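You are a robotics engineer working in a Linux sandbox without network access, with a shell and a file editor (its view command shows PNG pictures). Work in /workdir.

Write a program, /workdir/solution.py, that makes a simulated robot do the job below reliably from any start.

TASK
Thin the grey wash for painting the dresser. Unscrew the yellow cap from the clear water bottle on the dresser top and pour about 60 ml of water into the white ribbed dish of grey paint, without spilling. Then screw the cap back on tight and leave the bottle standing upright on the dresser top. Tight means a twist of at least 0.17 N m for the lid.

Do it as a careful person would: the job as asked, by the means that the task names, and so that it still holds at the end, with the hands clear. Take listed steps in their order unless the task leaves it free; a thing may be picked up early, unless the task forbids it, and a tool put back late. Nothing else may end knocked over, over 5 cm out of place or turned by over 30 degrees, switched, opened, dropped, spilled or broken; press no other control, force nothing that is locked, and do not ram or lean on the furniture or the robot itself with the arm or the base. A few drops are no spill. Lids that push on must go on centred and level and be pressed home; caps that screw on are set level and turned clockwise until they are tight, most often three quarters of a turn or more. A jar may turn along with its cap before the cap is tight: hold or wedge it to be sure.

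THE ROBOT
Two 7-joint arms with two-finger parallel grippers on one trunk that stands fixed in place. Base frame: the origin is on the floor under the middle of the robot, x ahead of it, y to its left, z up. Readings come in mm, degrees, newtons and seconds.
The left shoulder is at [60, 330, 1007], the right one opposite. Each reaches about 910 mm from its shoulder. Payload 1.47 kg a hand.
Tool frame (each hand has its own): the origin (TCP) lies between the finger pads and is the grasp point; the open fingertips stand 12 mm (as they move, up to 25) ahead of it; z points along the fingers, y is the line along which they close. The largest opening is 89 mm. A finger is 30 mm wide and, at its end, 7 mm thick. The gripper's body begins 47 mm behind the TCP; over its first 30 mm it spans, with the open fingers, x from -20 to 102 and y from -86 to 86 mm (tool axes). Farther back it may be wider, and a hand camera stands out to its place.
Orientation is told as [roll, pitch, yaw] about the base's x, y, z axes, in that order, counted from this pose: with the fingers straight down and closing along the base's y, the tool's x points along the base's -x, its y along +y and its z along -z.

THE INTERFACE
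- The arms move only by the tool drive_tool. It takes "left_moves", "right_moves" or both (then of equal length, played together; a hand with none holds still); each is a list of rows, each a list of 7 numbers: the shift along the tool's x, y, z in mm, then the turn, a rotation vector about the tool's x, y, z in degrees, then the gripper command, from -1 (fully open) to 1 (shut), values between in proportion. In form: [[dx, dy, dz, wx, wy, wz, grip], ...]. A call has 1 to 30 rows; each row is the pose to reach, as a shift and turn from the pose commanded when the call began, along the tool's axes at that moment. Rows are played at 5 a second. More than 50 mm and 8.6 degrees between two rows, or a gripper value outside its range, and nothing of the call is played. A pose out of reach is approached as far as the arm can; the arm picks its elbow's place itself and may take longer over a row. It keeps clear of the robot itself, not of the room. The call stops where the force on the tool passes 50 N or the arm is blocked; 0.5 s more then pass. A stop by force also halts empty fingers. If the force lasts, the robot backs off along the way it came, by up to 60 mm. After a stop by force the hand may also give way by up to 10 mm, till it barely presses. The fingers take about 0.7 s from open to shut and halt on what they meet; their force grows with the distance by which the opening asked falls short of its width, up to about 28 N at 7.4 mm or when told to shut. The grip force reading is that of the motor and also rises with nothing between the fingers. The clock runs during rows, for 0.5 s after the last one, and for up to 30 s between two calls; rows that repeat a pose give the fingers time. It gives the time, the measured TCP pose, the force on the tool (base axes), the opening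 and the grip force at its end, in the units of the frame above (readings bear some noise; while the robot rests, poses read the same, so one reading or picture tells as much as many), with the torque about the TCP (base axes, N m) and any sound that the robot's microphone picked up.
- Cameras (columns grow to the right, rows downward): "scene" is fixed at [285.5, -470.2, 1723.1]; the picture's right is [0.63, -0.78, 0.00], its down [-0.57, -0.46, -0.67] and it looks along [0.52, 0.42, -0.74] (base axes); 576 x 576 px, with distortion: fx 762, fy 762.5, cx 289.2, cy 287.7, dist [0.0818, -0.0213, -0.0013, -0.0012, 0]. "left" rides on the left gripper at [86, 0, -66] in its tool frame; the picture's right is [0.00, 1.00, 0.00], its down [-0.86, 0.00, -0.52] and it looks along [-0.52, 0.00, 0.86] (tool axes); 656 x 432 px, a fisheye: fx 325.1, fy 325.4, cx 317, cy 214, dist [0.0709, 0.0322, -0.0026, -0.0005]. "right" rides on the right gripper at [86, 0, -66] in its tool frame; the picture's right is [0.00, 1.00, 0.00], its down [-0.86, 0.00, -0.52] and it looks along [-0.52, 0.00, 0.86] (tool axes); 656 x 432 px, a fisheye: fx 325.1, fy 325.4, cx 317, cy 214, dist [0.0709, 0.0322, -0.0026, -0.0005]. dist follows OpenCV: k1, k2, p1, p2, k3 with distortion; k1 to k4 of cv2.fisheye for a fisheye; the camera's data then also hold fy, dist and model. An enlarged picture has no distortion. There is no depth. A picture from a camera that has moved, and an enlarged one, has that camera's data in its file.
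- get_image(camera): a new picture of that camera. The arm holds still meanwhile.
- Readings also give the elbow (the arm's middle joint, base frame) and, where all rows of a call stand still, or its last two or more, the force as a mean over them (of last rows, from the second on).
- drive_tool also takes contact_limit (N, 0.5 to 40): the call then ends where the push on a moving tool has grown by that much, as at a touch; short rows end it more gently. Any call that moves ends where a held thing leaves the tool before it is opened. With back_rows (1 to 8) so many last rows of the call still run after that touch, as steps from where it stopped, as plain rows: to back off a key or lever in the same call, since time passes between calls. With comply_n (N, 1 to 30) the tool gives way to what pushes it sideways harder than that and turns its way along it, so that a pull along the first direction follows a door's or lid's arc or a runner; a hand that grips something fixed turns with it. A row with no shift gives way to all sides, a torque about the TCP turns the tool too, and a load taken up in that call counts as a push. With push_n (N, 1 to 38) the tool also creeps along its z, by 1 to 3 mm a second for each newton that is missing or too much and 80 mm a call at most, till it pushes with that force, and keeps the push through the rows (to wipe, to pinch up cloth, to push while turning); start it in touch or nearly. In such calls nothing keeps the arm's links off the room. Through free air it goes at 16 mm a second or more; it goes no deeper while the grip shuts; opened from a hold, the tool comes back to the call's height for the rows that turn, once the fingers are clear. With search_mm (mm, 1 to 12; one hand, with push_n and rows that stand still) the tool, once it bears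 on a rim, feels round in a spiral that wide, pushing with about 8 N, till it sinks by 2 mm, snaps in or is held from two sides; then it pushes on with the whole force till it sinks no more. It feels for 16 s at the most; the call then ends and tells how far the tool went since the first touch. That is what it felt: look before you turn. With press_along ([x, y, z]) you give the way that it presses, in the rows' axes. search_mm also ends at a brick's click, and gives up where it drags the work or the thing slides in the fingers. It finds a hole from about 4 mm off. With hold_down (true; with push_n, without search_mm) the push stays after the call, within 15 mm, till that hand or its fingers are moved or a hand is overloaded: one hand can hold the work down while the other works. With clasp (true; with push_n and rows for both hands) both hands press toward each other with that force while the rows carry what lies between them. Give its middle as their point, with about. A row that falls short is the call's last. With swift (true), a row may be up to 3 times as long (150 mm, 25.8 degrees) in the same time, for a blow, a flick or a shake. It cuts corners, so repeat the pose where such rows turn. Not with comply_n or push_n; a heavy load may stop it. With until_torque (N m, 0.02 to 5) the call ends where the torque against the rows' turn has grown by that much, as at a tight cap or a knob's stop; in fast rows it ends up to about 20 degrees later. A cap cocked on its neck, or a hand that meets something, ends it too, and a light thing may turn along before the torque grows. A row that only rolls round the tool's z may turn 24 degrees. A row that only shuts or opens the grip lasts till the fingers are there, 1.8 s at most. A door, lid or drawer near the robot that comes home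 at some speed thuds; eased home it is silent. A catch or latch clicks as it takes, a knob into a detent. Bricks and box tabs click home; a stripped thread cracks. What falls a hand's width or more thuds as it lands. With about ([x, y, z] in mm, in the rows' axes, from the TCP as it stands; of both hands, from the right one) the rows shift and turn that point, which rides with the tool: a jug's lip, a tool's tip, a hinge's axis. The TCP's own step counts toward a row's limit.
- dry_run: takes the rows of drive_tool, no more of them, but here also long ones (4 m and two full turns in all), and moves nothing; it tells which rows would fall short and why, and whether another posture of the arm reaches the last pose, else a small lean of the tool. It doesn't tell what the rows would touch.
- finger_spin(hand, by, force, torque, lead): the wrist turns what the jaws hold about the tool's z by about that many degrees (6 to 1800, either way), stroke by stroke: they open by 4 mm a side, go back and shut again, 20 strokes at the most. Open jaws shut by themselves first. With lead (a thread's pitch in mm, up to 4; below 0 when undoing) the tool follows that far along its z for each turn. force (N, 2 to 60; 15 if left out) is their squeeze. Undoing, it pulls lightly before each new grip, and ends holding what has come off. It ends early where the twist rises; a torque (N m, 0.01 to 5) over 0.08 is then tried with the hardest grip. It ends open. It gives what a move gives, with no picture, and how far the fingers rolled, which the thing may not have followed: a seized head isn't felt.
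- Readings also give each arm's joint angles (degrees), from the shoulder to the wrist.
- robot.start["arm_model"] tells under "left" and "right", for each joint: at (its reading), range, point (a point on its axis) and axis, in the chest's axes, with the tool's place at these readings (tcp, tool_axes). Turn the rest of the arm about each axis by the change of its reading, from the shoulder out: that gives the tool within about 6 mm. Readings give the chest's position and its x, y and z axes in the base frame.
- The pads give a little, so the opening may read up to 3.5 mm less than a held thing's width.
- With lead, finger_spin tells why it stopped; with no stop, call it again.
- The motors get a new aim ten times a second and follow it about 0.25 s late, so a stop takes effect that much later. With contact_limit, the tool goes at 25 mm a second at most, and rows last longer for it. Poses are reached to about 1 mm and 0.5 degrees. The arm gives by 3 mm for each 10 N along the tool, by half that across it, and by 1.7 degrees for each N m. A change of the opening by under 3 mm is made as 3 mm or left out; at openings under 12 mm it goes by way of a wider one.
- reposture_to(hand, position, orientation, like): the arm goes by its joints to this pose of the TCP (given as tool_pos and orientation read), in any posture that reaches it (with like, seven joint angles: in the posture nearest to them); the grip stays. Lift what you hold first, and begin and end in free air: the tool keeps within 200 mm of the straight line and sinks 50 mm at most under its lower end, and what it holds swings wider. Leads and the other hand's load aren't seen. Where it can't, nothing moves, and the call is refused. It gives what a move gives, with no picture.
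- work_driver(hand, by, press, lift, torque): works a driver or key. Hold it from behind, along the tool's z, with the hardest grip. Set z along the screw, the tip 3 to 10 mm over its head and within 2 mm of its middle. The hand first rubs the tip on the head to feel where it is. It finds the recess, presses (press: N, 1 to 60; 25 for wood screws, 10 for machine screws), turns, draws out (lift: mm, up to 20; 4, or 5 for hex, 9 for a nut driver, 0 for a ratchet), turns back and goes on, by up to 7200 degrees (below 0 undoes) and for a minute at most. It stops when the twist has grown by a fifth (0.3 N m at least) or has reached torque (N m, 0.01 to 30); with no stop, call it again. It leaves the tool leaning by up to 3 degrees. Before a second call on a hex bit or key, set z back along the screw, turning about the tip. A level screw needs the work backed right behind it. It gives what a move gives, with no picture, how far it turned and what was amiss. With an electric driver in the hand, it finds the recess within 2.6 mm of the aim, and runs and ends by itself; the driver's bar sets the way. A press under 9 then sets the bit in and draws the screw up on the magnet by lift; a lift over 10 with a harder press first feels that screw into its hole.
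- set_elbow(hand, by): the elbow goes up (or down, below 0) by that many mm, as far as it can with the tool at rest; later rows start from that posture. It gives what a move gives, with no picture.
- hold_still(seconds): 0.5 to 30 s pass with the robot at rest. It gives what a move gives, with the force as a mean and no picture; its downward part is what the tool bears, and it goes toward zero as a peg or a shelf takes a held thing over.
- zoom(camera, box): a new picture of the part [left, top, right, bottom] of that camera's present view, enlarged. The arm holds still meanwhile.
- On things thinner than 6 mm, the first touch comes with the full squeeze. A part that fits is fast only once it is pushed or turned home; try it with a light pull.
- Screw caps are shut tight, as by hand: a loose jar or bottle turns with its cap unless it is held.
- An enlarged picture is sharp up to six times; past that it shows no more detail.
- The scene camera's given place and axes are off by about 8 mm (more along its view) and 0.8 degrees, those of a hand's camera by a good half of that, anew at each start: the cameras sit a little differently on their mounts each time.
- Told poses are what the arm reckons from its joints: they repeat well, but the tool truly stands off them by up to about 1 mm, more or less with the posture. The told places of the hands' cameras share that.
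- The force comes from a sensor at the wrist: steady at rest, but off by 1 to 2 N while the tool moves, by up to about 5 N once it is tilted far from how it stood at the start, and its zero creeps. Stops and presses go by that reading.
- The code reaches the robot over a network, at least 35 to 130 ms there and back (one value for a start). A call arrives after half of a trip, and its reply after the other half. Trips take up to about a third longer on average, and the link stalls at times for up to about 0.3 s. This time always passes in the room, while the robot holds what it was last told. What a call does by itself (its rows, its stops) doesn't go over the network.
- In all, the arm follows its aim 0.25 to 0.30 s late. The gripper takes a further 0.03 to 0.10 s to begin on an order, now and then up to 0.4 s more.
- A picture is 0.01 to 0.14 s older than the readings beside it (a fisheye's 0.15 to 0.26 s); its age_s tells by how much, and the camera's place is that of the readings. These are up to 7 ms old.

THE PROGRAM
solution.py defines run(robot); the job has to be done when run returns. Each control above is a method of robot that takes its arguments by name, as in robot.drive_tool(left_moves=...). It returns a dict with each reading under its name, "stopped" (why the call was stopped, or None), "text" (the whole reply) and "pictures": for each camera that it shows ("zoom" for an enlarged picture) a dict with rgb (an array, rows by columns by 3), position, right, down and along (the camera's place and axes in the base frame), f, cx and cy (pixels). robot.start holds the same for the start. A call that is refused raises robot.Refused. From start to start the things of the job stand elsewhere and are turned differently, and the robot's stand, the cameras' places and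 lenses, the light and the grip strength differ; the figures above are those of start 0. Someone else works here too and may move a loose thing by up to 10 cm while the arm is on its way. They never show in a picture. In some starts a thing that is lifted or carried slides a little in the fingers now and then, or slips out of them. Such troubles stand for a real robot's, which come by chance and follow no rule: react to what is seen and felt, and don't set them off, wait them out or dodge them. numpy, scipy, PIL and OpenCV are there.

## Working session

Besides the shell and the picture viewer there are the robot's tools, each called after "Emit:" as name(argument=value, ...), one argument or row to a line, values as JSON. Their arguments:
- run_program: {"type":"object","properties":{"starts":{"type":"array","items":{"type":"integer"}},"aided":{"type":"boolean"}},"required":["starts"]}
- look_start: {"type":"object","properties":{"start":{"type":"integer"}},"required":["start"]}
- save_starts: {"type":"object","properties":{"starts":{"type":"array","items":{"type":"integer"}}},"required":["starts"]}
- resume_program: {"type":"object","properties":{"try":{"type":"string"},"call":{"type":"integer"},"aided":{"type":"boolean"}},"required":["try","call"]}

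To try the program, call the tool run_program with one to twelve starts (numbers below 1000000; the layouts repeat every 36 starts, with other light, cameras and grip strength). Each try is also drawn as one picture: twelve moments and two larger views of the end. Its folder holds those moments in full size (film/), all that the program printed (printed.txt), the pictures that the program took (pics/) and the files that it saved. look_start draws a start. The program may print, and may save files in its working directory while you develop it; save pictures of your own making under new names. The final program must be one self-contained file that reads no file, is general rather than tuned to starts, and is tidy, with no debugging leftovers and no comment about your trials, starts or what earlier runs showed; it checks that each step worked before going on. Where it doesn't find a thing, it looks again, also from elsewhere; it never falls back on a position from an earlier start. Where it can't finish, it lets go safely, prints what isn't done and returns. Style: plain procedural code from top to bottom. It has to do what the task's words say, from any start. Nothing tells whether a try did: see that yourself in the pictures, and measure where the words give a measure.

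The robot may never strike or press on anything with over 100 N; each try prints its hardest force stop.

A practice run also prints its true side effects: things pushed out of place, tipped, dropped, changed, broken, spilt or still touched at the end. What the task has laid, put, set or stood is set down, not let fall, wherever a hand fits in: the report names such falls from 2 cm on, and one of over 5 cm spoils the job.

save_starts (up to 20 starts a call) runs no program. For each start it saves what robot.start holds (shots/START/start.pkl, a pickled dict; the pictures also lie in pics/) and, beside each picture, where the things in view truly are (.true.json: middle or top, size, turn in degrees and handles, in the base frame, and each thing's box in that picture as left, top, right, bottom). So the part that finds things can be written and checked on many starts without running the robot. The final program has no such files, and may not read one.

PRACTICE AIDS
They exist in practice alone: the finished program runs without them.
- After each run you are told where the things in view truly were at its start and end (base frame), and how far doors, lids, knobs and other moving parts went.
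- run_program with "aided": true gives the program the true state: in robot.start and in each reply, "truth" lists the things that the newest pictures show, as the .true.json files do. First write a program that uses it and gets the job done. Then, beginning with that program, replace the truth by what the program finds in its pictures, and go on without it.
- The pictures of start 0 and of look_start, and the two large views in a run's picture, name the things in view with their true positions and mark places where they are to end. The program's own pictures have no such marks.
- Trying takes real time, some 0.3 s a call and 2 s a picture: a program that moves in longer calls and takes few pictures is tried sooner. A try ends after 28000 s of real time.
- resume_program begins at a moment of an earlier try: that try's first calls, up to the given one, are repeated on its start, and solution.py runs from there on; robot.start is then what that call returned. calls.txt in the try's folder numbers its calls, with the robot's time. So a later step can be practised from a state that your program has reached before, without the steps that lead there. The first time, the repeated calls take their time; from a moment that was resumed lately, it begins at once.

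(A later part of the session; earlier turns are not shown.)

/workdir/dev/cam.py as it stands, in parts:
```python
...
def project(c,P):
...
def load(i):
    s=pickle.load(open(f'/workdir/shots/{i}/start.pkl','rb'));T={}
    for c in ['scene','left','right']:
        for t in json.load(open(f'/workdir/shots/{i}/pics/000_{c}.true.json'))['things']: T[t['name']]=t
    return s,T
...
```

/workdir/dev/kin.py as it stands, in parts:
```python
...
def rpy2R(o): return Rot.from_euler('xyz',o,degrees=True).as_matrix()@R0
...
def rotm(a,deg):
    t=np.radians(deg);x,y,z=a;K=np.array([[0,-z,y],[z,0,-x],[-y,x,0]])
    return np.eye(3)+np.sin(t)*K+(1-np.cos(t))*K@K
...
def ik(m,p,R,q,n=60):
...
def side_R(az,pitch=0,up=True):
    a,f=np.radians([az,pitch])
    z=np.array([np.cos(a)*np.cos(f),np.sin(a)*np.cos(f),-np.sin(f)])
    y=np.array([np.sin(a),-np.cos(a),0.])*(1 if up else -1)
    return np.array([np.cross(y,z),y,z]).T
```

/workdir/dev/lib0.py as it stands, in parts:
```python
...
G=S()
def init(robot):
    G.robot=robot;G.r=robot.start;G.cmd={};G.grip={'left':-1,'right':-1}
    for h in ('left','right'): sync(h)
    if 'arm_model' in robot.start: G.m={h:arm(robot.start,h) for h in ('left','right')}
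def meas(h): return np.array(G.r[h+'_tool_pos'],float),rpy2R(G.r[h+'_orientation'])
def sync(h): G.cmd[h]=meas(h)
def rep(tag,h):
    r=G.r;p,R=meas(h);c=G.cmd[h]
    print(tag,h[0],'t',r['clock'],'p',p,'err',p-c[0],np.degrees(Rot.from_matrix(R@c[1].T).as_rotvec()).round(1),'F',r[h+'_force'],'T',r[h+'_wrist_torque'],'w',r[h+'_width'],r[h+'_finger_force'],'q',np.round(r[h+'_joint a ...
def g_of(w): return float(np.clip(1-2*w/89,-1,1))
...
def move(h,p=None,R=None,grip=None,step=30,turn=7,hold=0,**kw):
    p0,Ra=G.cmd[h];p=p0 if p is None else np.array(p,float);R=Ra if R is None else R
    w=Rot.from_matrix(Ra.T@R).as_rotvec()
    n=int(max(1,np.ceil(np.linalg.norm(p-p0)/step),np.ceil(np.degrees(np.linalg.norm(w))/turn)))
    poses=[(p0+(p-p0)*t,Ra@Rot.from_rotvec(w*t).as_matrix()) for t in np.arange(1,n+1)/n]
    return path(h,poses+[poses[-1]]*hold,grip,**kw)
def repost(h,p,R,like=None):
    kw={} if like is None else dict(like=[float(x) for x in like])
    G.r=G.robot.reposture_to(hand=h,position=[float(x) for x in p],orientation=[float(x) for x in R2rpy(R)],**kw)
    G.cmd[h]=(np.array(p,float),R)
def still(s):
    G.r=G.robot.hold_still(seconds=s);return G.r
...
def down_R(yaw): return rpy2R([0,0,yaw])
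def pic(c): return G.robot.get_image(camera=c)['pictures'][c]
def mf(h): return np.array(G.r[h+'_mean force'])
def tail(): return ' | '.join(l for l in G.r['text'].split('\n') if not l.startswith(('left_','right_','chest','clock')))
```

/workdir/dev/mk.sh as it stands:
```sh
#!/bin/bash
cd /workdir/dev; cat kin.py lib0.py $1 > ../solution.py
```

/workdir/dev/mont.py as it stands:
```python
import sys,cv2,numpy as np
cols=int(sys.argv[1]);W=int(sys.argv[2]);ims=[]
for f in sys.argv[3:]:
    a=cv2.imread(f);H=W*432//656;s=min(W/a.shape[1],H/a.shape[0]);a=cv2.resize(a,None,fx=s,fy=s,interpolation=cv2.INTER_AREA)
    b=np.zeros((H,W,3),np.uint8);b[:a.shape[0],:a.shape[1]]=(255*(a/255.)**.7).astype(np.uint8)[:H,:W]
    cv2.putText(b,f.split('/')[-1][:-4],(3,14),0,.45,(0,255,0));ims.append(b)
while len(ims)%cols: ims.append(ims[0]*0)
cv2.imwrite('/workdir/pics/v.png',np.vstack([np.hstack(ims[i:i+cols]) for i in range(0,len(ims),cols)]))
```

View /workdir/pics/v.png

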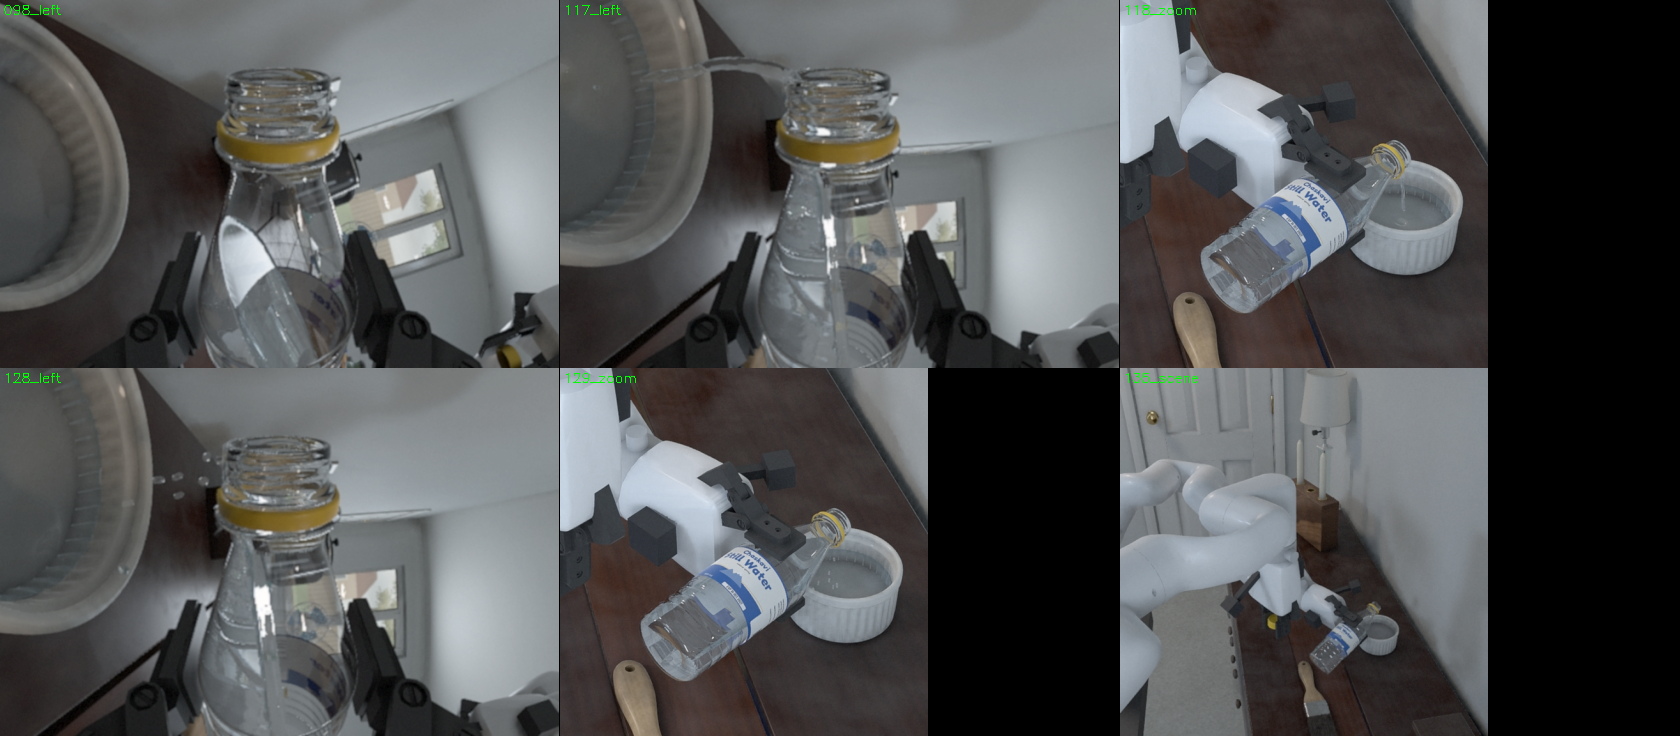

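```bash
cd /workdir/dev; cat > e4.py <<'E'
def run(robot):
    init(robot);h='left';c='right'
    G.r=robot.hold_still(seconds=.5);sync(h);sync(c);G.grip={h:1,c:1}
    R=side_R(-60)
    move(h,[650,-42,1008],R,turn=4);w=np.array([520,40,987.])
    move(h,w+[0,0,15],step=12)
    o=[]
    for k in range(6):
        move(h,w+[0,0,20],hold=3);a=mf(h)[2];move(h,w+[0,0,10],hold=3);o.append((a,mf(h)[2]))
    print(np.array(o).T)
    move(h,w+[0,0,-5],step=3,contact_limit=3);rep('down',h)
    z=G.cmd[h][0][2]
    for k in range(8):
        move(h,[520,40,z+3],step=3);still(.5);a=mf(h)[2];t=G.r['clock'];pz=meas(h)[0][2]
        move(h,grip=g_of(68),hold=2);b=mf(h)[2];t2=G.r['clock'];still(.5);b2=mf(h)[2]
        print(k,pz,a,b,b2,'W',round(b-a,2),round(b2-a,2),t2-t,G.r[h+'_width'],tail()[50:])
        move(h,[520,40,z]);move(h,grip=1)
    pic(h)
    top=np.array([519.5,40.6,1066.]);Rc=down_R(120)
    q=[20,10,10,80,0,90,-157]
    move(c,top+[0,0,35],step=20);rep('over',c);pic(h);pic(c)
    move(c,top+[0,0,-3],step=2,contact_limit=4);rep('touch',c);pic(c)
    for k in range(12):
        p,Rc=G.cmd[c]
        ok=move(c,p,Rc@rotm([0,0,1],27),turn=5,hold=2,push_n=4,until_torque=.25);sync(c);rep(str(k),c);print('   ',G.r[h+'_wrist_torque'],tail())
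        if not ok: break
    pic(c)
E
./mk.sh e4.py
```

```text
(no output)
```

Emit:
resume_program(
  try="006_start34",
  call=82,
  aided=true,
)

```text
start 34: the program ran to its end; ended at 307 s after 83 calls; force stops 0; side effects: water is still touched; water/cap is still touched; picture: runs/007_start34/film.png
truly, at the start (base frame, mm): water bottle middle [598.0, 130.0, 964.0], turned -51.0 degrees; paint dish middle [761.0, 22.0, 888.0], turned 44.0 degrees; lid middle [598.0, 130.0, 1063.0], turned -51.0 degrees; paint brush middle [560.0, -130.0, 871.0], turned -90.0 degrees
truly, at the end (base frame, mm): water bottle middle [528.0, 32.0, 967.0], turned -45.0 degrees; paint dish middle [761.0, 22.0, 888.0], turned 44.0 degrees; lid middle [517.0, 42.0, 1074.0], turned -106.0 degrees; paint brush middle [563.0, -130.0, 871.0], turned -87.0 degrees; long drawer middle [592.0, 50.0, 692.0], slid to 0.0 (shut 0.0, open 300.0)
truly, parts that move: long drawer slides from 0 (shut) to 300 (open) mm: 0 at the start, 0 to 0 on the way, 0 at the end; keepsake box lid turns from 0 (shut) to 100 (open) degrees: -0 at the start, -0 to -0 on the way, -0 at the end
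  61  -30   97 -103] 
    [-0.09, -0.15, -0.05] right joints allow a turn about the tool's z of: [290.0, -80.0]
2 r t 286.7 p [ 519.2   40.5 1084.8] err [0. 0. 0.] [0. 0. 0.] F [0.3, 0.2, 0.1] T [-0.02, 0.05, -0.01] w 31.2 27.3 q [  6  34  54  63 -26  95 -77] 
    [-0.05, -0.02, -0.02] right joints allow a turn about the tool's z of: [260.0, -110.0]
3 r t 288.9 p [ 520.1   40.8 1076.3] err [0. 0. 0.] [0. 0. 0.] F [1.7, 0.0, 4.6] T [-0.07, 0.19, 0.0] w 31.2 27.9 q [  8  31  49  66 -23  92 -51] 
    [0.0, -0.13, 0.0] right joints allow a turn about the tool's z of: [240.0, -130.0]
4 r t 291.8 p [ 521.9   40.8 1076.3] err [0. 0. 0.] [0. 0. 0.] F [7.7, 3.1, 3.8] T [0.07, -0.1, 0.14] w 31.2 27.9 q [ 10  30  44  66 -20  90 -26] 
    [0.22, -0.45, -0.15] right joints allow a turn about the tool's z of: [210.0, -160.0]
5 r t 294.0 p [ 524.9   38.9 1077. ] err [0. 0. 0.] [0. 0. 0.] F [11.1, 2.6, 3.9] T [-0.1, -0.18, 0.22] w 31.2 28.4 q [ 13  29  39  66 -18  90  -1] 
    [0.11, -0.42, -0.24] right joints allow a turn about the tool's z of: [180.0, -190.0]
6 r t 296.1 p [ 527.5   36.7 1077.7] err [0. 0. 0.] [0. 0. 0.] F [16.5, -0.3, 4.7] T [-0.07, -0.18, 0.31] w 31.2 27.8 q [ 16  28  34  66 -16  89  25] 
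    [0.06, -0.23, -0.42] right joints allow a turn about the tool's z of: [160.0, -210.0]
7 r t 298.3 p [ 529.6   34.3 1079.4] err [0. 0. 0.] [0. 0. 0.] F [18.3, -2.8, 5.6] T [-0.14, -0.25, 0.28] w 31.2 28.1 q [ 19  27  29  66 -13  89  51] 
    [-0.02, -0.19, -0.34] right joints allow a turn about the tool's z of: [130.0, -240.0]
8 r t 300.4 p [ 518.9   41.  1077. ] err [0. 0. 0.] [0. 0. 0.] F [-0.2, -1.8, 4.1] T [-0.1, 0.1, 0.02] w 31.2 27.5 q [ 22  26  25  66 -10  90  77] 
    [-0.12, 0.19, -0.07] right joints allow a turn about the tool's z of: [100.0, -270.0]
9 r t 303.0 p [ 519.4   39.9 1076.9] err [0. 0. 0.] [0. 0. 0.] F [-1.9, -3.9, 4.1] T [-0.01, 0.09, 0.09] w 31.2 27.5 q [ 25  26  20  66  -9  90 103] 
    [-0.15, 0.32, -0.08] right joints allow a turn about the tool's z of: [70.0, -290.0]
10 r t 305.1 p [ 517.3   40.9 1076.8] err [0. 0. 0.] [0. 0. 0.] F [-4.3, -3.2, 3.3] T [0.03, 0.14, 0.11] w 31.2 28.2 q [ 28  25  16  66  -6  89 129] 
    [-0.13, 0.26, -0.12] right joints allow a turn about the tool's z of: [50.0, -320.0]
11 r t 307.3 p [ 516.7   42.6 1077.3] err [0. 0. 0.] [0. 0. 0.] F [-5.3, -0.8, 4.0] T [0.02, 0.11, 0.08] w 31.2 27.8 q [ 30  25  12  66  -4  89 155] 
    [-0.11, 0.29, -0.07] right joints allow a turn about the tool's z of: [20.0, -350.0]
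```

```bash
cd /workdir/runs/007_start34; head -16 printed.txt | cut -c1-220; python3 /workdir/dev/mont.py 3 500 $(ls pics/*.png | tail -5) film/11*
```

```text
[[-3.29 -3.4  -3.15 -3.28 -3.06 -2.95]
 [-3.18 -2.98 -3.23 -3.46 -3.27 -3.13]]
down l t 223.5 p [521.   40.4 996.2] err [0. 0. 0.] [0. 0. 0.] F [-0.3, 0.0, -0.6] T [-0.06, 0.05, 0.0] w 58.8 26.7 q [  16    2    0  143  130   65 -154] stopped in row 3 (left hand): the force on the tool changed by as
0 998.7 -3.05 -0.74 -0.07 W 2.31 2.98 1.3000000000000114 68.4 
1 998.6 -3.32 -0.78 -0.12 W 2.54 3.2 1.299999999999983 68.4 
2 998.9 -2.95 -0.59 -0.09 W 2.36 2.86 1.299999999999983 67.6 
3 998.3 -3.4 -0.85 -0.01 W 2.55 3.39 1.3000000000000114 68.4 
4 998.7 -2.87 -0.71 -0.23 W 2.16 2.64 1.3000000000000114 67.6 
5 998.5 -2.9 -0.44 0.22 W 2.46 3.12 1.2999999999999545 67.6 
6 998.8 -3.16 -0.7 -0.26 W 2.46 2.9 1.3999999999999773 67.6 
7 998.5 -3.27 0.38 0.36 W 3.65 3.63 1.3000000000000114 68.1 
over r t 277.9 p [ 519.6   40.4 1102. ] err [ 0.1 -0.2  1. ] [-0.1 -0.1 -0. ] F [0.7, 0.1, 0.3] T [0.0, 0.1, -0.01] w 31.2 28.0 q [   4   41   68   57  -38  102 -154] 
touch r t 280.2 p [ 519.2   40.4 1090.6] err [0. 0. 0.] [0. 0. 0.] F [0.8, 0.1, 0.7] T [-0.04, 0.12, 0.01] w 31.2 27.6 q [   2   40   69   60  -37  100 -153] stopped in row 8 (right hand): the force on the tool changed b
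0 r t 282.4 p [ 520.7   40.2 1090.4] err [0. 0. 0.] [0. 0. 0.] F [2.6, -0.5, 4.2] T [-0.07, 0.05, 0.03] w 31.2 27.9 q [   3   38   64   61  -34   98 -128] 
    [-0.1, -0.16, -0.04] right joints allow a turn about the tool's z of: [320.0, -50.0]
1 r t 284.6 p [ 520.8   39.7 1090.4] err [0. 0. 0.] [0. 0. 0.] F [2.7, -0.3, 4.2] T [-0.12, 0.03, 0.03] w 31.2 27.4 q [   5   36   58   61  -30   97 -103] 
```

View /workdir/pics/v.png

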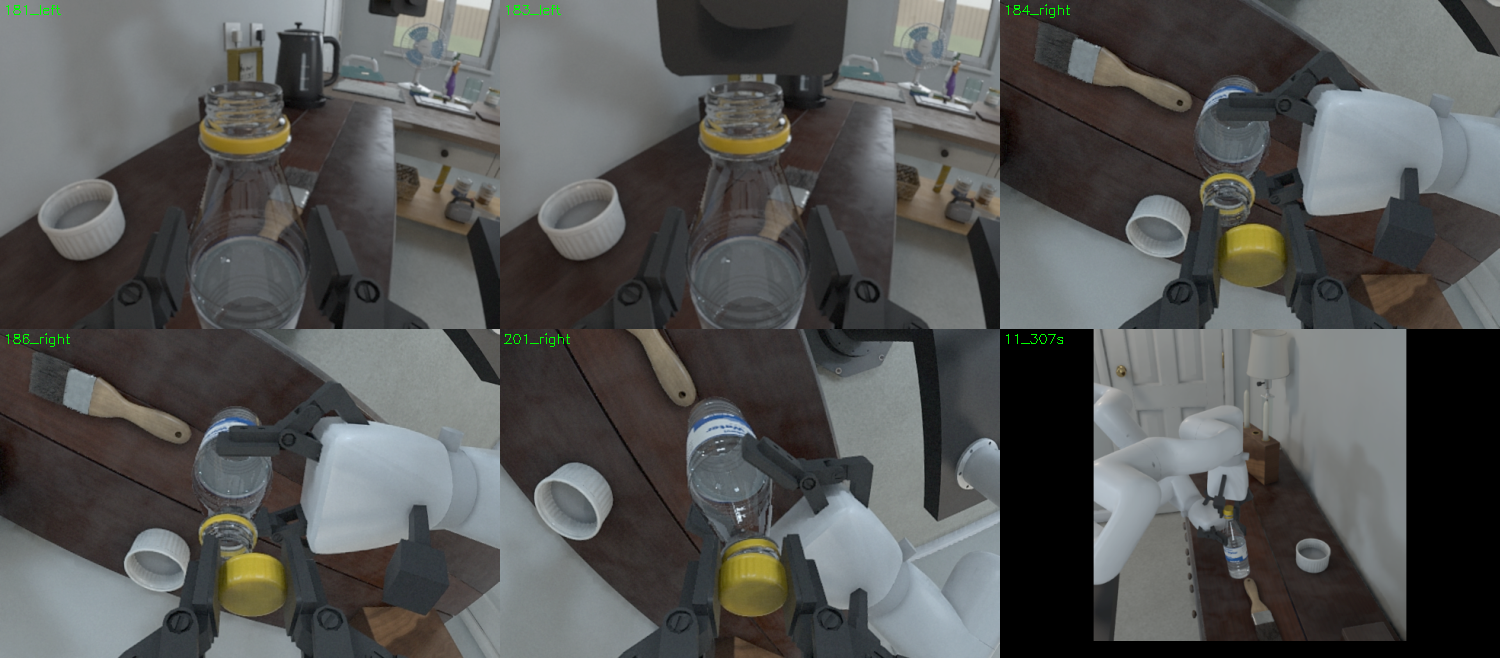

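```bash
cd /workdir/runs/006_start34; python3 -c "
import cv2,numpy as np
def st(a):
    lo,hi=np.percentile(a,[8,99.5]);return np.clip((a-lo)/(hi-lo)*255,0,255).astype(np.uint8)
o=[cv2.resize(st(cv2.imread('pics/'+n+'.png')[:380,:220].astype(float)),None,fx=2,fy=2,interpolation=cv2.INTER_CUBIC) for n in ['098_left','117_left','128_left']]
z=[cv2.resize(st(cv2.imread('pics/'+n+'.png')[240:430,350:540].astype(float)),None,fx=2,fy=2,interpolation=cv2.INTER_CUBIC) for n in ['118_zoom','129_zoom']]
cv2.imwrite('/workdir/pics/v.png',np.hstack(o+[np.vstack(z)]))"; tail -25 calls.txt | head -12
```

```text
82 197.6 s drive_tool
83 199.8 s drive_tool
84 201.9 s drive_tool
85 204.1 s drive_tool
86 206.2 s drive_tool
87 208.4 s drive_tool
88 210.6 s drive_tool
89 212.7 s drive_tool
90 212.8 s get_image
91 212.8 s zoom
92 214.4 s hold_still
93 215.9 s hold_still
```

View /workdir/pics/v.png

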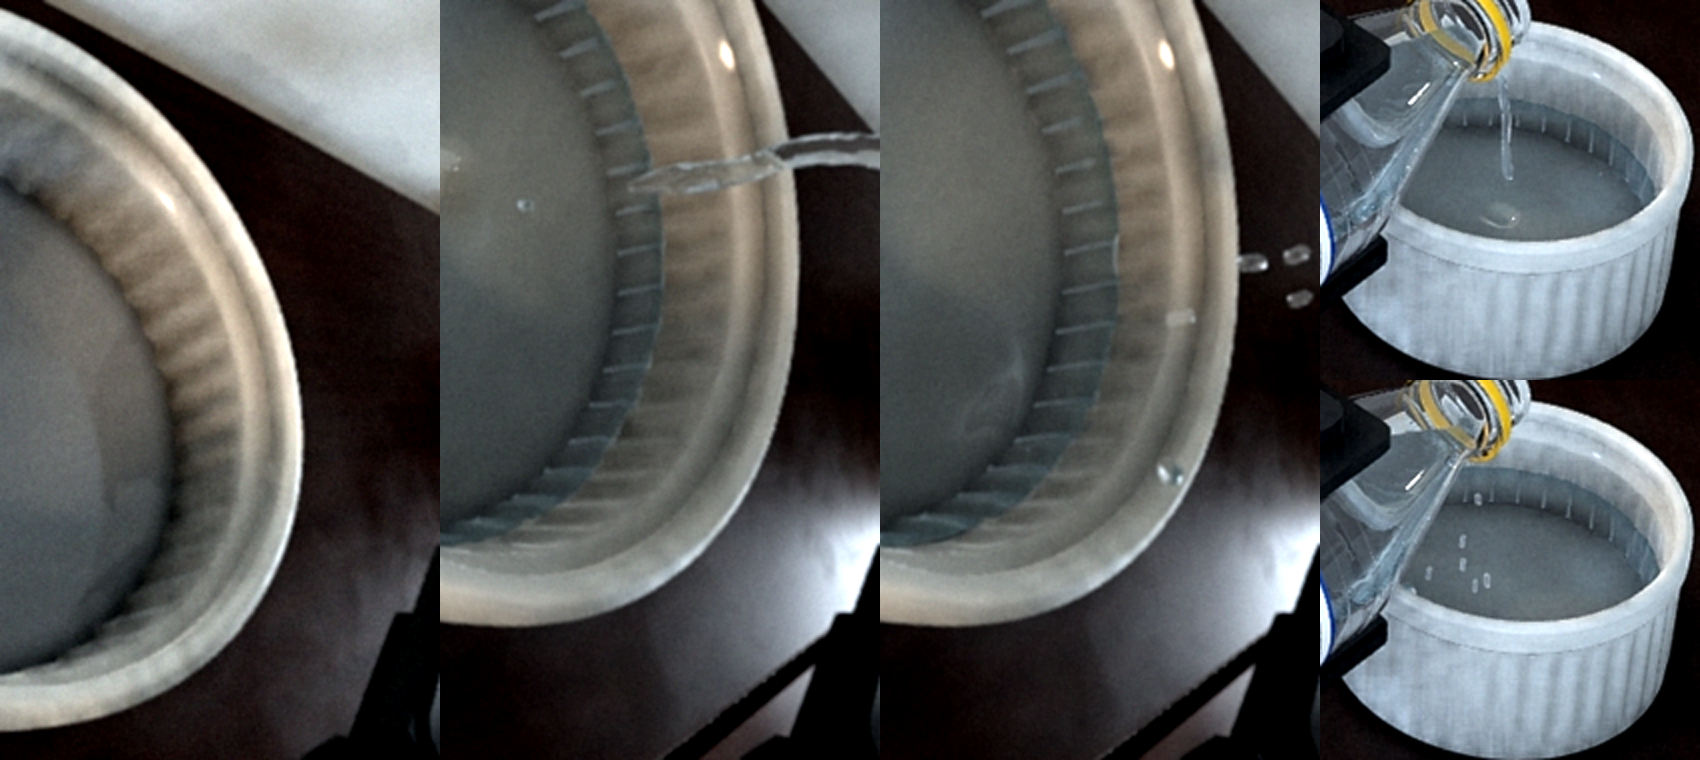

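```bash
cd /workdir/dev; cat > e5.py <<'E'
import pickle
def run(robot):
    init(robot);h='left';c='right';log=[]
    move(c,G.cmd[c][0]+[-50,-200,0])
    cam=robot.start['pictures']['scene'];C=np.array(cam['position'])
    for p in [np.array([560,130,1180.])]:
        v=p-C;v/=np.linalg.norm(v)
        for mode in (0,1):
            z=np.cross([0,0,1],v);z/=np.linalg.norm(z);z=-z
            z=np.array([.75,-.66,0]);z-=v*(z@v);z/=np.linalg.norm(z)
            y=v if mode==0 else np.cross(z,v)
            if np.cross(y,z)[2]<0 and mode==0: y=-y
            R=np.array([np.cross(y,z),y,z]).T
            q,ok=ik(G.m[h],p,R,[10,5,-10,145,123,74,-100]);print(q,ok)
            repost(h,p,R,q)
            for g in ([-1] if mode==0 else [g_of(60),g_of(31)]):
                move(h,grip=g,hold=1)
                pc=p-R[:,2]*110;X=np.array([cam['right'],cam['down'],cam['along']])@(pc-C);u,w=cam['f']*X[:2]/X[2]+[cam['cx'],cam['cy']]
                z_=robot.zoom(camera='scene',box=[u-130,w-130,u+130,w+130])['pictures']['zoom'];log.append((z_,meas(h),mode))
    pickle.dump(log,open('log.pkl','wb'))
E
./mk.sh e5.py
```

```text
(no output)
```

Emit:
run_program(
  starts=[26],
  aided=true,
)

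```text
start 26: the program ran to its end; ended at 12 s after 9 calls; force stops 0; side effects: none; picture: runs/008_start26/film.png
truly, at the start (base frame, mm): water bottle middle [595.0, 247.0, 964.0], turned 144.0 degrees; paint dish middle [828.0, -14.0, 888.0], turned 60.0 degrees; lid middle [595.0, 247.0, 1063.0], turned 144.0 degrees
truly, at the end (base frame, mm): water bottle middle [595.0, 247.0, 964.0], turned 144.0 degrees; paint dish middle [828.0, -14.0, 888.0], turned 60.0 degrees; lid middle [595.0, 247.0, 1063.0], turned 144.0 degrees; paint brush middle [610.0, -138.0, 871.0], turned -90.0 degrees
[-20.3  -10.07  52.9  104.66 139.23 -28.37 -90.81] True
[-43.99 -18.21  63.29 101.25 175.   -25.15 -33.14] True
```

```bash
cd /workdir/dev; cat > g1.py <<'E'
from cam import *
log=pickle.load(open('../runs/008_start26/log.pkl','rb'));o=[]
for c,(p,R),mode in log:
    a,b=np.meshgrid(np.arange(50,-330,-.6),np.arange(150,-150,-.6))
    P=p+a[...,None]*R[:,2]+b[...,None]*R[:,mode]
    uv=project(c,P).astype(np.float32);im=(255*(cv2.remap(c['rgb'],uv[...,0],uv[...,1],cv2.INTER_LINEAR)/255.)**.55).astype(np.uint8)
    for k in range(-300,51,50): x=int((50-k)/.6);im[::4,x]=(0,255,0);cv2.putText(im,str(k),(x,12),0,.4,(0,255,0))
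    for k in range(-100,101,50): y=int((150-k)/.6);im[y,::4]=(0,255,0);cv2.putText(im,str(k),(0,y),0,.4,(0,255,0))
    o.append(im)
cv2.imwrite('../pics/v.png',np.hstack(o)[...,::-1])
E
python3 g1.py
```

```text
(no output)
```

View /workdir/pics/v.png

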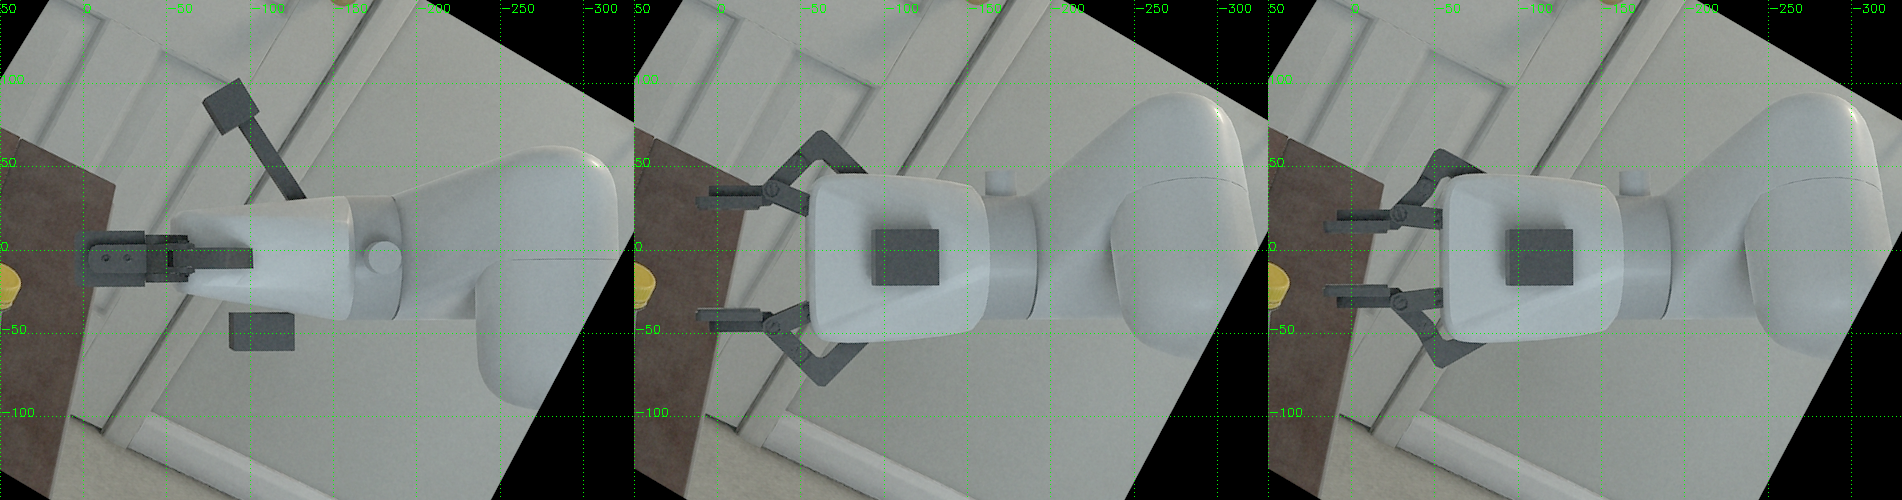

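```bash
cd /workdir/dev; cat > e6.py <<'E'
import pickle
def run(robot):
    init(robot);mv={}
    for h,y in (('left',170),('right',-170)):
        p0,Ra=G.cmd[h];p=np.array([380,y,1310.]);R=rpy2R([0,-18,0]);w=Rot.from_matrix(Ra.T@R).as_rotvec()
        mv[h+'_moves']=[[*map(float,Ra.T@(p-p0)*t),*map(float,np.degrees(w)*t),-1] for t in np.arange(1,9)/8]
    G.r=robot.drive_tool(**mv);out={'pics':{},'truth':{},'r':{k:v for k,v in G.r.items() if k!='pictures'}}
    for c in ('left','right','scene'):
        r=robot.get_image(camera=c);out['pics'][c]=r['pictures'][c]
        for t in r['truth']: out['truth'][t['name']]=t
    pickle.dump(out,open('look.pkl','wb'))
E
./mk.sh e6.py
```

```text
(no output)
```

Emit:
run_program(
  starts=[36,37,38,39,40,41,42,43,44,45,46,47],
  aided=true,
)

```text
start 36: the program ran to its end; ended at 3 s after 4 calls; force stops 0; side effects: none; picture: runs/009_start36/film.png
truly, at the start (base frame, mm): water bottle middle [652.0, -143.0, 964.0], turned -75.0 degrees; paint dish middle [829.0, -141.0, 888.0], turned -178.0 degrees; lid middle [652.0, -143.0, 1063.0], turned -75.0 degrees
truly, at the end (base frame, mm): water bottle middle [652.0, -143.0, 964.0], turned -75.0 degrees; paint dish middle [829.0, -141.0, 888.0], turned -178.0 degrees; lid middle [652.0, -143.0, 1063.0], turned -75.0 degrees

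start 37: the program ran to its end; ended at 2 s after 4 calls; force stops 0; side effects: none; picture: runs/009_start37/film.png
truly, at the start (base frame, mm): water bottle middle [821.0, -13.0, 964.0], turned 99.0 degrees; paint dish middle [644.0, 18.0, 888.0], turned 49.0 degrees
truly, at the end (base frame, mm): water bottle middle [821.0, -13.0, 964.0], turned 99.0 degrees; paint dish middle [644.0, 18.0, 888.0], turned 49.0 degrees

start 38: the program ran to its end; ended at 3 s after 4 calls; force stops 0; side effects: none; picture: runs/009_start38/film.png
truly, at the start (base frame, mm): water bottle middle [593.0, 273.0, 964.0], turned 79.0 degrees; paint dish middle [883.0, 175.0, 888.0], turned 154.0 degrees; lid middle [593.0, 273.0, 1063.0], turned 79.0 degrees
truly, at the end (base frame, mm): water bottle middle [593.0, 273.0, 964.0], turned 79.0 degrees; paint dish middle [883.0, 175.0, 888.0], turned 154.0 degrees; lid middle [593.0, 273.0, 1063.0], turned 79.0 degrees

start 39: the program ran to its end; ended at 2 s after 4 calls; force stops 0; side effects: none; picture: runs/009_start39/film.png
truly, at the start (base frame, mm): water bottle middle [713.0, -70.0, 964.0], turned 89.0 degrees; paint dish middle [703.0, -217.0, 888.0], turned -6.0 degrees; lid middle [713.0, -70.0, 1063.0], turned 89.0 degrees
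truly, at the end (base frame, mm): water bottle middle [713.0, -70.0, 964.0], turned 89.0 degrees; paint dish middle [703.0, -217.0, 888.0], turned -6.0 degrees; lid middle [713.0, -70.0, 1063.0], turned 89.0 degrees

start 40: the program ran to its end; ended at 2 s after 4 calls; force stops 0; side effects: none; picture: runs/009_start40/film.png
truly, at the start (base frame, mm): water bottle middle [554.0, 110.0, 964.0], turned -138.0 degrees; paint dish middle [582.0, -20.0, 888.0], turned -28.0 degrees; lid middle [554.0, 110.0, 1063.0], turned -138.0 degrees; paint brush middle [625.0, -300.0, 871.0], turned -90.0 degrees
truly, at the end (base frame, mm): water bottle middle [554.0, 110.0, 964.0], turned -138.0 degrees; paint dish middle [582.0, -20.0, 888.0], turned -28.0 degrees; lid middle [554.0, 110.0, 1063.0], turned -138.0 degrees

start 41: the program ran to its end; ended at 2 s after 4 calls; force stops 0; side effects: none; picture: runs/009_start41/film.png
truly, at the start (base frame, mm): water bottle middle [689.0, -61.0, 964.0], turned -55.0 degrees; paint dish middle [548.0, -13.0, 888.0], turned 14.0 degrees; lid middle [689.0, -61.0, 1063.0], turned -55.0 degrees; paint brush middle [610.0, -260.0, 871.0], turned -90.0 degrees
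truly, at the end (base frame, mm): water bottle middle [689.0, -61.0, 964.0], turned -55.0 degrees; paint dish middle [548.0, -13.0, 888.0], turned 14.0 degrees; lid middle [689.0, -61.0, 1063.0], turned -55.0 degrees

start 42: the program ran to its end; ended at 2 s after 4 calls; force stops 0; side effects: none; picture: runs/009_start42/film.png
truly, at the start (base frame, mm): water bottle middle [588.0, 388.0, 964.0], turned -88.0 degrees; paint dish middle [538.0, 151.0, 888.0], turned 38.0 degrees; lid middle [588.0, 388.0, 1063.0], turned -88.0 degrees
truly, at the end (base frame, mm): water bottle middle [588.0, 388.0, 964.0], turned -88.0 degrees; paint dish middle [538.0, 151.0, 888.0], turned 38.0 degrees; lid middle [588.0, 388.0, 1063.0], turned -88.0 degrees

start 43: the program ran to its end; ended at 3 s after 4 calls; force stops 0; side effects: none; picture: runs/009_start43/film.png
truly, at the start (base frame, mm): water bottle middle [504.0, 386.0, 964.0], turned 177.0 degrees; paint dish middle [722.0, 16.0, 888.0], turned 69.0 degrees; lid middle [504.0, 386.0, 1063.0], turned 177.0 degrees
truly, at the end (base frame, mm): water bottle middle [504.0, 386.0, 964.0], turned 177.0 degrees; paint dish middle [722.0, 16.0, 888.0], turned 69.0 degrees; lid middle [504.0, 386.0, 1063.0], turned 177.0 degrees

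start 44: the program ran to its end; ended at 3 s after 4 calls; force stops 0; side effects: none; picture: runs/009_start44/film.png
truly, at the start (base frame, mm): water bottle middle [583.0, 192.0, 964.0], turned 21.0 degrees; paint dish middle [772.0, -43.0, 888.0], turned -132.0 degrees; lid middle [583.0, 192.0, 1063.0], turned 21.0 degrees
truly, at the end (base frame, mm): water bottle middle [583.0, 192.0, 964.0], turned 21.0 degrees; paint dish middle [772.0, -43.0, 888.0], turned -132.0 degrees; lid middle [583.0, 192.0, 1063.0], turned 21.0 degrees

start 45: the program ran to its end; ended at 3 s after 4 calls; force stops 0; side effects: none; picture: runs/009_start45/film.png
truly, at the start (base frame, mm): water bottle middle [704.0, 145.0, 964.0], turned 136.0 degrees; paint dish middle [741.0, -228.0, 888.0], turned 40.0 degrees
truly, at the end (base frame, mm): water bottle middle [704.0, 145.0, 964.0], turned 136.0 degrees; paint dish middle [741.0, -228.0, 888.0], turned 40.0 degrees; lid middle [704.0, 145.0, 1063.0], turned 136.0 degrees

start 46: the program ran to its end; ended at 3 s after 4 calls; force stops 0; side effects: none; picture: runs/009_start46/film.png
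truly, at the start (base frame, mm): water bottle middle [573.0, 229.0, 964.0], turned 133.0 degrees; paint dish middle [540.0, -40.0, 888.0], turned 123.0 degrees; lid middle [573.0, 229.0, 1063.0], turned 133.0 degrees
truly, at the end (base frame, mm): water bottle middle [573.0, 229.0, 964.0], turned 133.0 degrees; paint dish middle [540.0, -40.0, 888.0], turned 123.0 degrees; lid middle [573.0, 229.0, 1063.0], turned 133.0 degrees

start 47: the program ran to its end; ended at 3 s after 4 calls; force stops 0; side effects: none; picture: runs/009_start47/film.png
truly, at the start (base frame, mm): water bottle middle [730.0, -48.0, 964.0], turned 15.0 degrees; paint dish middle [562.0, 44.0, 888.0], turned 116.0 degrees
truly, at the end (base frame, mm): water bottle middle [730.0, -48.0, 964.0], turned 15.0 degrees; paint dish middle [562.0, 44.0, 888.0], turned 116.0 degrees; lid middle [730.0, -48.0, 1063.0], turned 15.0 degrees
```

Emit:
run_program(
  starts=[48,49,50,51,52,53,54,55,56,57,58,59],
  aided=true,
)

```text
start 48: the program ran to its end; ended at 3 s after 4 calls; force stops 0; side effects: none; picture: runs/010_start48/film.png
truly, at the start (base frame, mm): water bottle middle [734.0, -7.0, 964.0], turned -135.0 degrees; paint dish middle [534.0, 150.0, 888.0], turned 135.0 degrees
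truly, at the end (base frame, mm): water bottle middle [734.0, -7.0, 964.0], turned -135.0 degrees; paint dish middle [534.0, 150.0, 888.0], turned 135.0 degrees

start 49: the program ran to its end; ended at 2 s after 4 calls; force stops 0; side effects: none; picture: runs/010_start49/film.png
truly, at the start (base frame, mm): water bottle middle [471.0, 223.0, 964.0], turned 89.0 degrees; paint dish middle [650.0, -148.0, 888.0], turned 178.0 degrees; lid middle [471.0, 223.0, 1063.0], turned 89.0 degrees
truly, at the end (base frame, mm): water bottle middle [471.0, 223.0, 964.0], turned 89.0 degrees; paint dish middle [650.0, -148.0, 888.0], turned 178.0 degrees; lid middle [471.0, 223.0, 1063.0], turned 89.0 degrees

start 50: the program ran to its end; ended at 2 s after 4 calls; force stops 0; side effects: none; picture: runs/010_start50/film.png
truly, at the start (base frame, mm): water bottle middle [524.0, 146.0, 964.0], turned 69.0 degrees; paint dish middle [744.0, -69.0, 888.0], turned 59.0 degrees; lid middle [524.0, 146.0, 1063.0], turned 69.0 degrees
truly, at the end (base frame, mm): water bottle middle [524.0, 146.0, 964.0], turned 69.0 degrees; paint dish middle [744.0, -69.0, 888.0], turned 59.0 degrees; lid middle [524.0, 146.0, 1063.0], turned 69.0 degrees

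start 51: the program ran to its end; ended at 3 s after 4 calls; force stops 0; side effects: none; picture: runs/010_start51/film.png
truly, at the start (base frame, mm): water bottle middle [631.0, 324.0, 964.0], turned 54.0 degrees; paint dish middle [648.0, 134.0, 888.0], turned 82.0 degrees; lid middle [631.0, 324.0, 1063.0], turned 54.0 degrees; paint brush middle [660.0, -105.0, 871.0], turned -90.0 degrees
truly, at the end (base frame, mm): water bottle middle [631.0, 324.0, 964.0], turned 54.0 degrees; paint dish middle [648.0, 134.0, 888.0], turned 82.0 degrees; lid middle [631.0, 324.0, 1063.0], turned 54.0 degrees

start 52: the program ran to its end; ended at 3 s after 4 calls; force stops 0; side effects: none; picture: runs/010_start52/film.png
truly, at the start (base frame, mm): water bottle middle [578.0, 403.0, 964.0], turned -37.0 degrees; paint dish middle [666.0, 166.0, 888.0], turned 148.0 degrees; lid middle [578.0, 403.0, 1063.0], turned -37.0 degrees
truly, at the end (base frame, mm): water bottle middle [578.0, 403.0, 964.0], turned -37.0 degrees; paint dish middle [666.0, 166.0, 888.0], turned 148.0 degrees; lid middle [578.0, 403.0, 1063.0], turned -37.0 degrees

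start 53: the program ran to its end; ended at 3 s after 4 calls; force stops 0; side effects: none; picture: runs/010_start53/film.png
truly, at the start (base frame, mm): water bottle middle [614.0, 362.0, 964.0], turned -72.0 degrees; paint dish middle [736.0, 31.0, 888.0], turned -149.0 degrees; lid middle [614.0, 362.0, 1063.0], turned -72.0 degrees
truly, at the end (base frame, mm): water bottle middle [614.0, 362.0, 964.0], turned -72.0 degrees; paint dish middle [736.0, 31.0, 888.0], turned -149.0 degrees; lid middle [614.0, 362.0, 1063.0], turned -72.0 degrees

start 54: the program crashed; ended at 0 s after 1 calls; force stops 0; side effects: none; picture: runs/010_start54/film.png
truly, at the start (base frame, mm): water bottle middle [744.0, 348.0, 964.0], turned 89.0 degrees; paint dish middle [767.0, -74.0, 888.0], turned -148.0 degrees
truly, at the end (base frame, mm): water bottle middle [744.0, 348.0, 964.0], turned 89.0 degrees; paint dish middle [767.0, -74.0, 888.0], turned -148.0 degrees
Traceback (most recent call last):
  File "solution.py", line 88, in run
    G.r=robot.drive_tool(**mv);out={'pics':{},'truth':{},'r':{k:v for k,v in G.r.items() if k!='pictures'}}
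        ~~~~~~~~~~~~~~~~^^^^^^
Refused: row 1 steps farther than a row can; nothing moved

start 55: the program ran to its end; ended at 3 s after 4 calls; force stops 0; side effects: none; picture: runs/010_start55/film.png
truly, at the start (base frame, mm): water bottle middle [740.0, 102.0, 964.0], turned 12.0 degrees; paint dish middle [699.0, -54.0, 888.0], turned -107.0 degrees; paint brush middle [585.0, -300.0, 871.0], turned -90.0 degrees
truly, at the end (base frame, mm): water bottle middle [740.0, 102.0, 964.0], turned 12.0 degrees; paint dish middle [699.0, -54.0, 888.0], turned -107.0 degrees; lid middle [740.0, 102.0, 1063.0], turned 12.0 degrees

start 56: the program ran to its end; ended at 3 s after 4 calls; force stops 0; side effects: none; picture: runs/010_start56/film.png
truly, at the start (base frame, mm): water bottle middle [687.0, 123.0, 964.0], turned 173.0 degrees; paint dish middle [585.0, -72.0, 888.0], turned -126.0 degrees; lid middle [687.0, 123.0, 1063.0], turned 173.0 degrees; paint brush middle [560.0, -337.0, 871.0], turned -90.0 degrees
truly, at the end (base frame, mm): water bottle middle [687.0, 123.0, 964.0], turned 173.0 degrees; paint dish middle [585.0, -72.0, 888.0], turned -126.0 degrees; lid middle [687.0, 123.0, 1063.0], turned 173.0 degrees

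start 57: the program crashed; ended at 0 s after 1 calls; force stops 0; side effects: none; picture: runs/010_start57/film.png
truly, at the start (base frame, mm): water bottle middle [696.0, 238.0, 964.0], turned 54.0 degrees; paint dish middle [772.0, -237.0, 888.0], turned -104.0 degrees
truly, at the end (base frame, mm): water bottle middle [696.0, 238.0, 964.0], turned 54.0 degrees; paint dish middle [772.0, -237.0, 888.0], turned -104.0 degrees
Traceback (most recent call last):
  File "solution.py", line 88, in run
    G.r=robot.drive_tool(**mv);out={'pics':{},'truth':{},'r':{k:v for k,v in G.r.items() if k!='pictures'}}
        ~~~~~~~~~~~~~~~~^^^^^^
Refused: row 1 steps farther than a row can; nothing moved

start 58: the program ran to its end; ended at 3 s after 4 calls; force stops 0; side effects: none; picture: runs/010_start58/film.png
truly, at the start (base frame, mm): water bottle middle [842.0, 47.0, 964.0], turned 94.0 degrees; paint dish middle [809.0, -186.0, 888.0], turned -133.0 degrees
truly, at the end (base frame, mm): water bottle middle [842.0, 47.0, 964.0], turned 94.0 degrees; paint dish middle [809.0, -186.0, 888.0], turned -133.0 degrees

start 59: the program ran to its end; ended at 3 s after 4 calls; force stops 0; side effects: none; picture: runs/010_start59/film.png
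truly, at the start (base frame, mm): water bottle middle [678.0, 35.0, 964.0], turned -88.0 degrees; paint dish middle [785.0, 72.0, 888.0], turned -176.0 degrees; lid middle [678.0, 35.0, 1063.0], turned -88.0 degrees
truly, at the end (base frame, mm): water bottle middle [678.0, 35.0, 964.0], turned -88.0 degrees; paint dish middle [785.0, 72.0, 888.0], turned -176.0 degrees; lid middle [678.0, 35.0, 1063.0], turned -88.0 degrees
```

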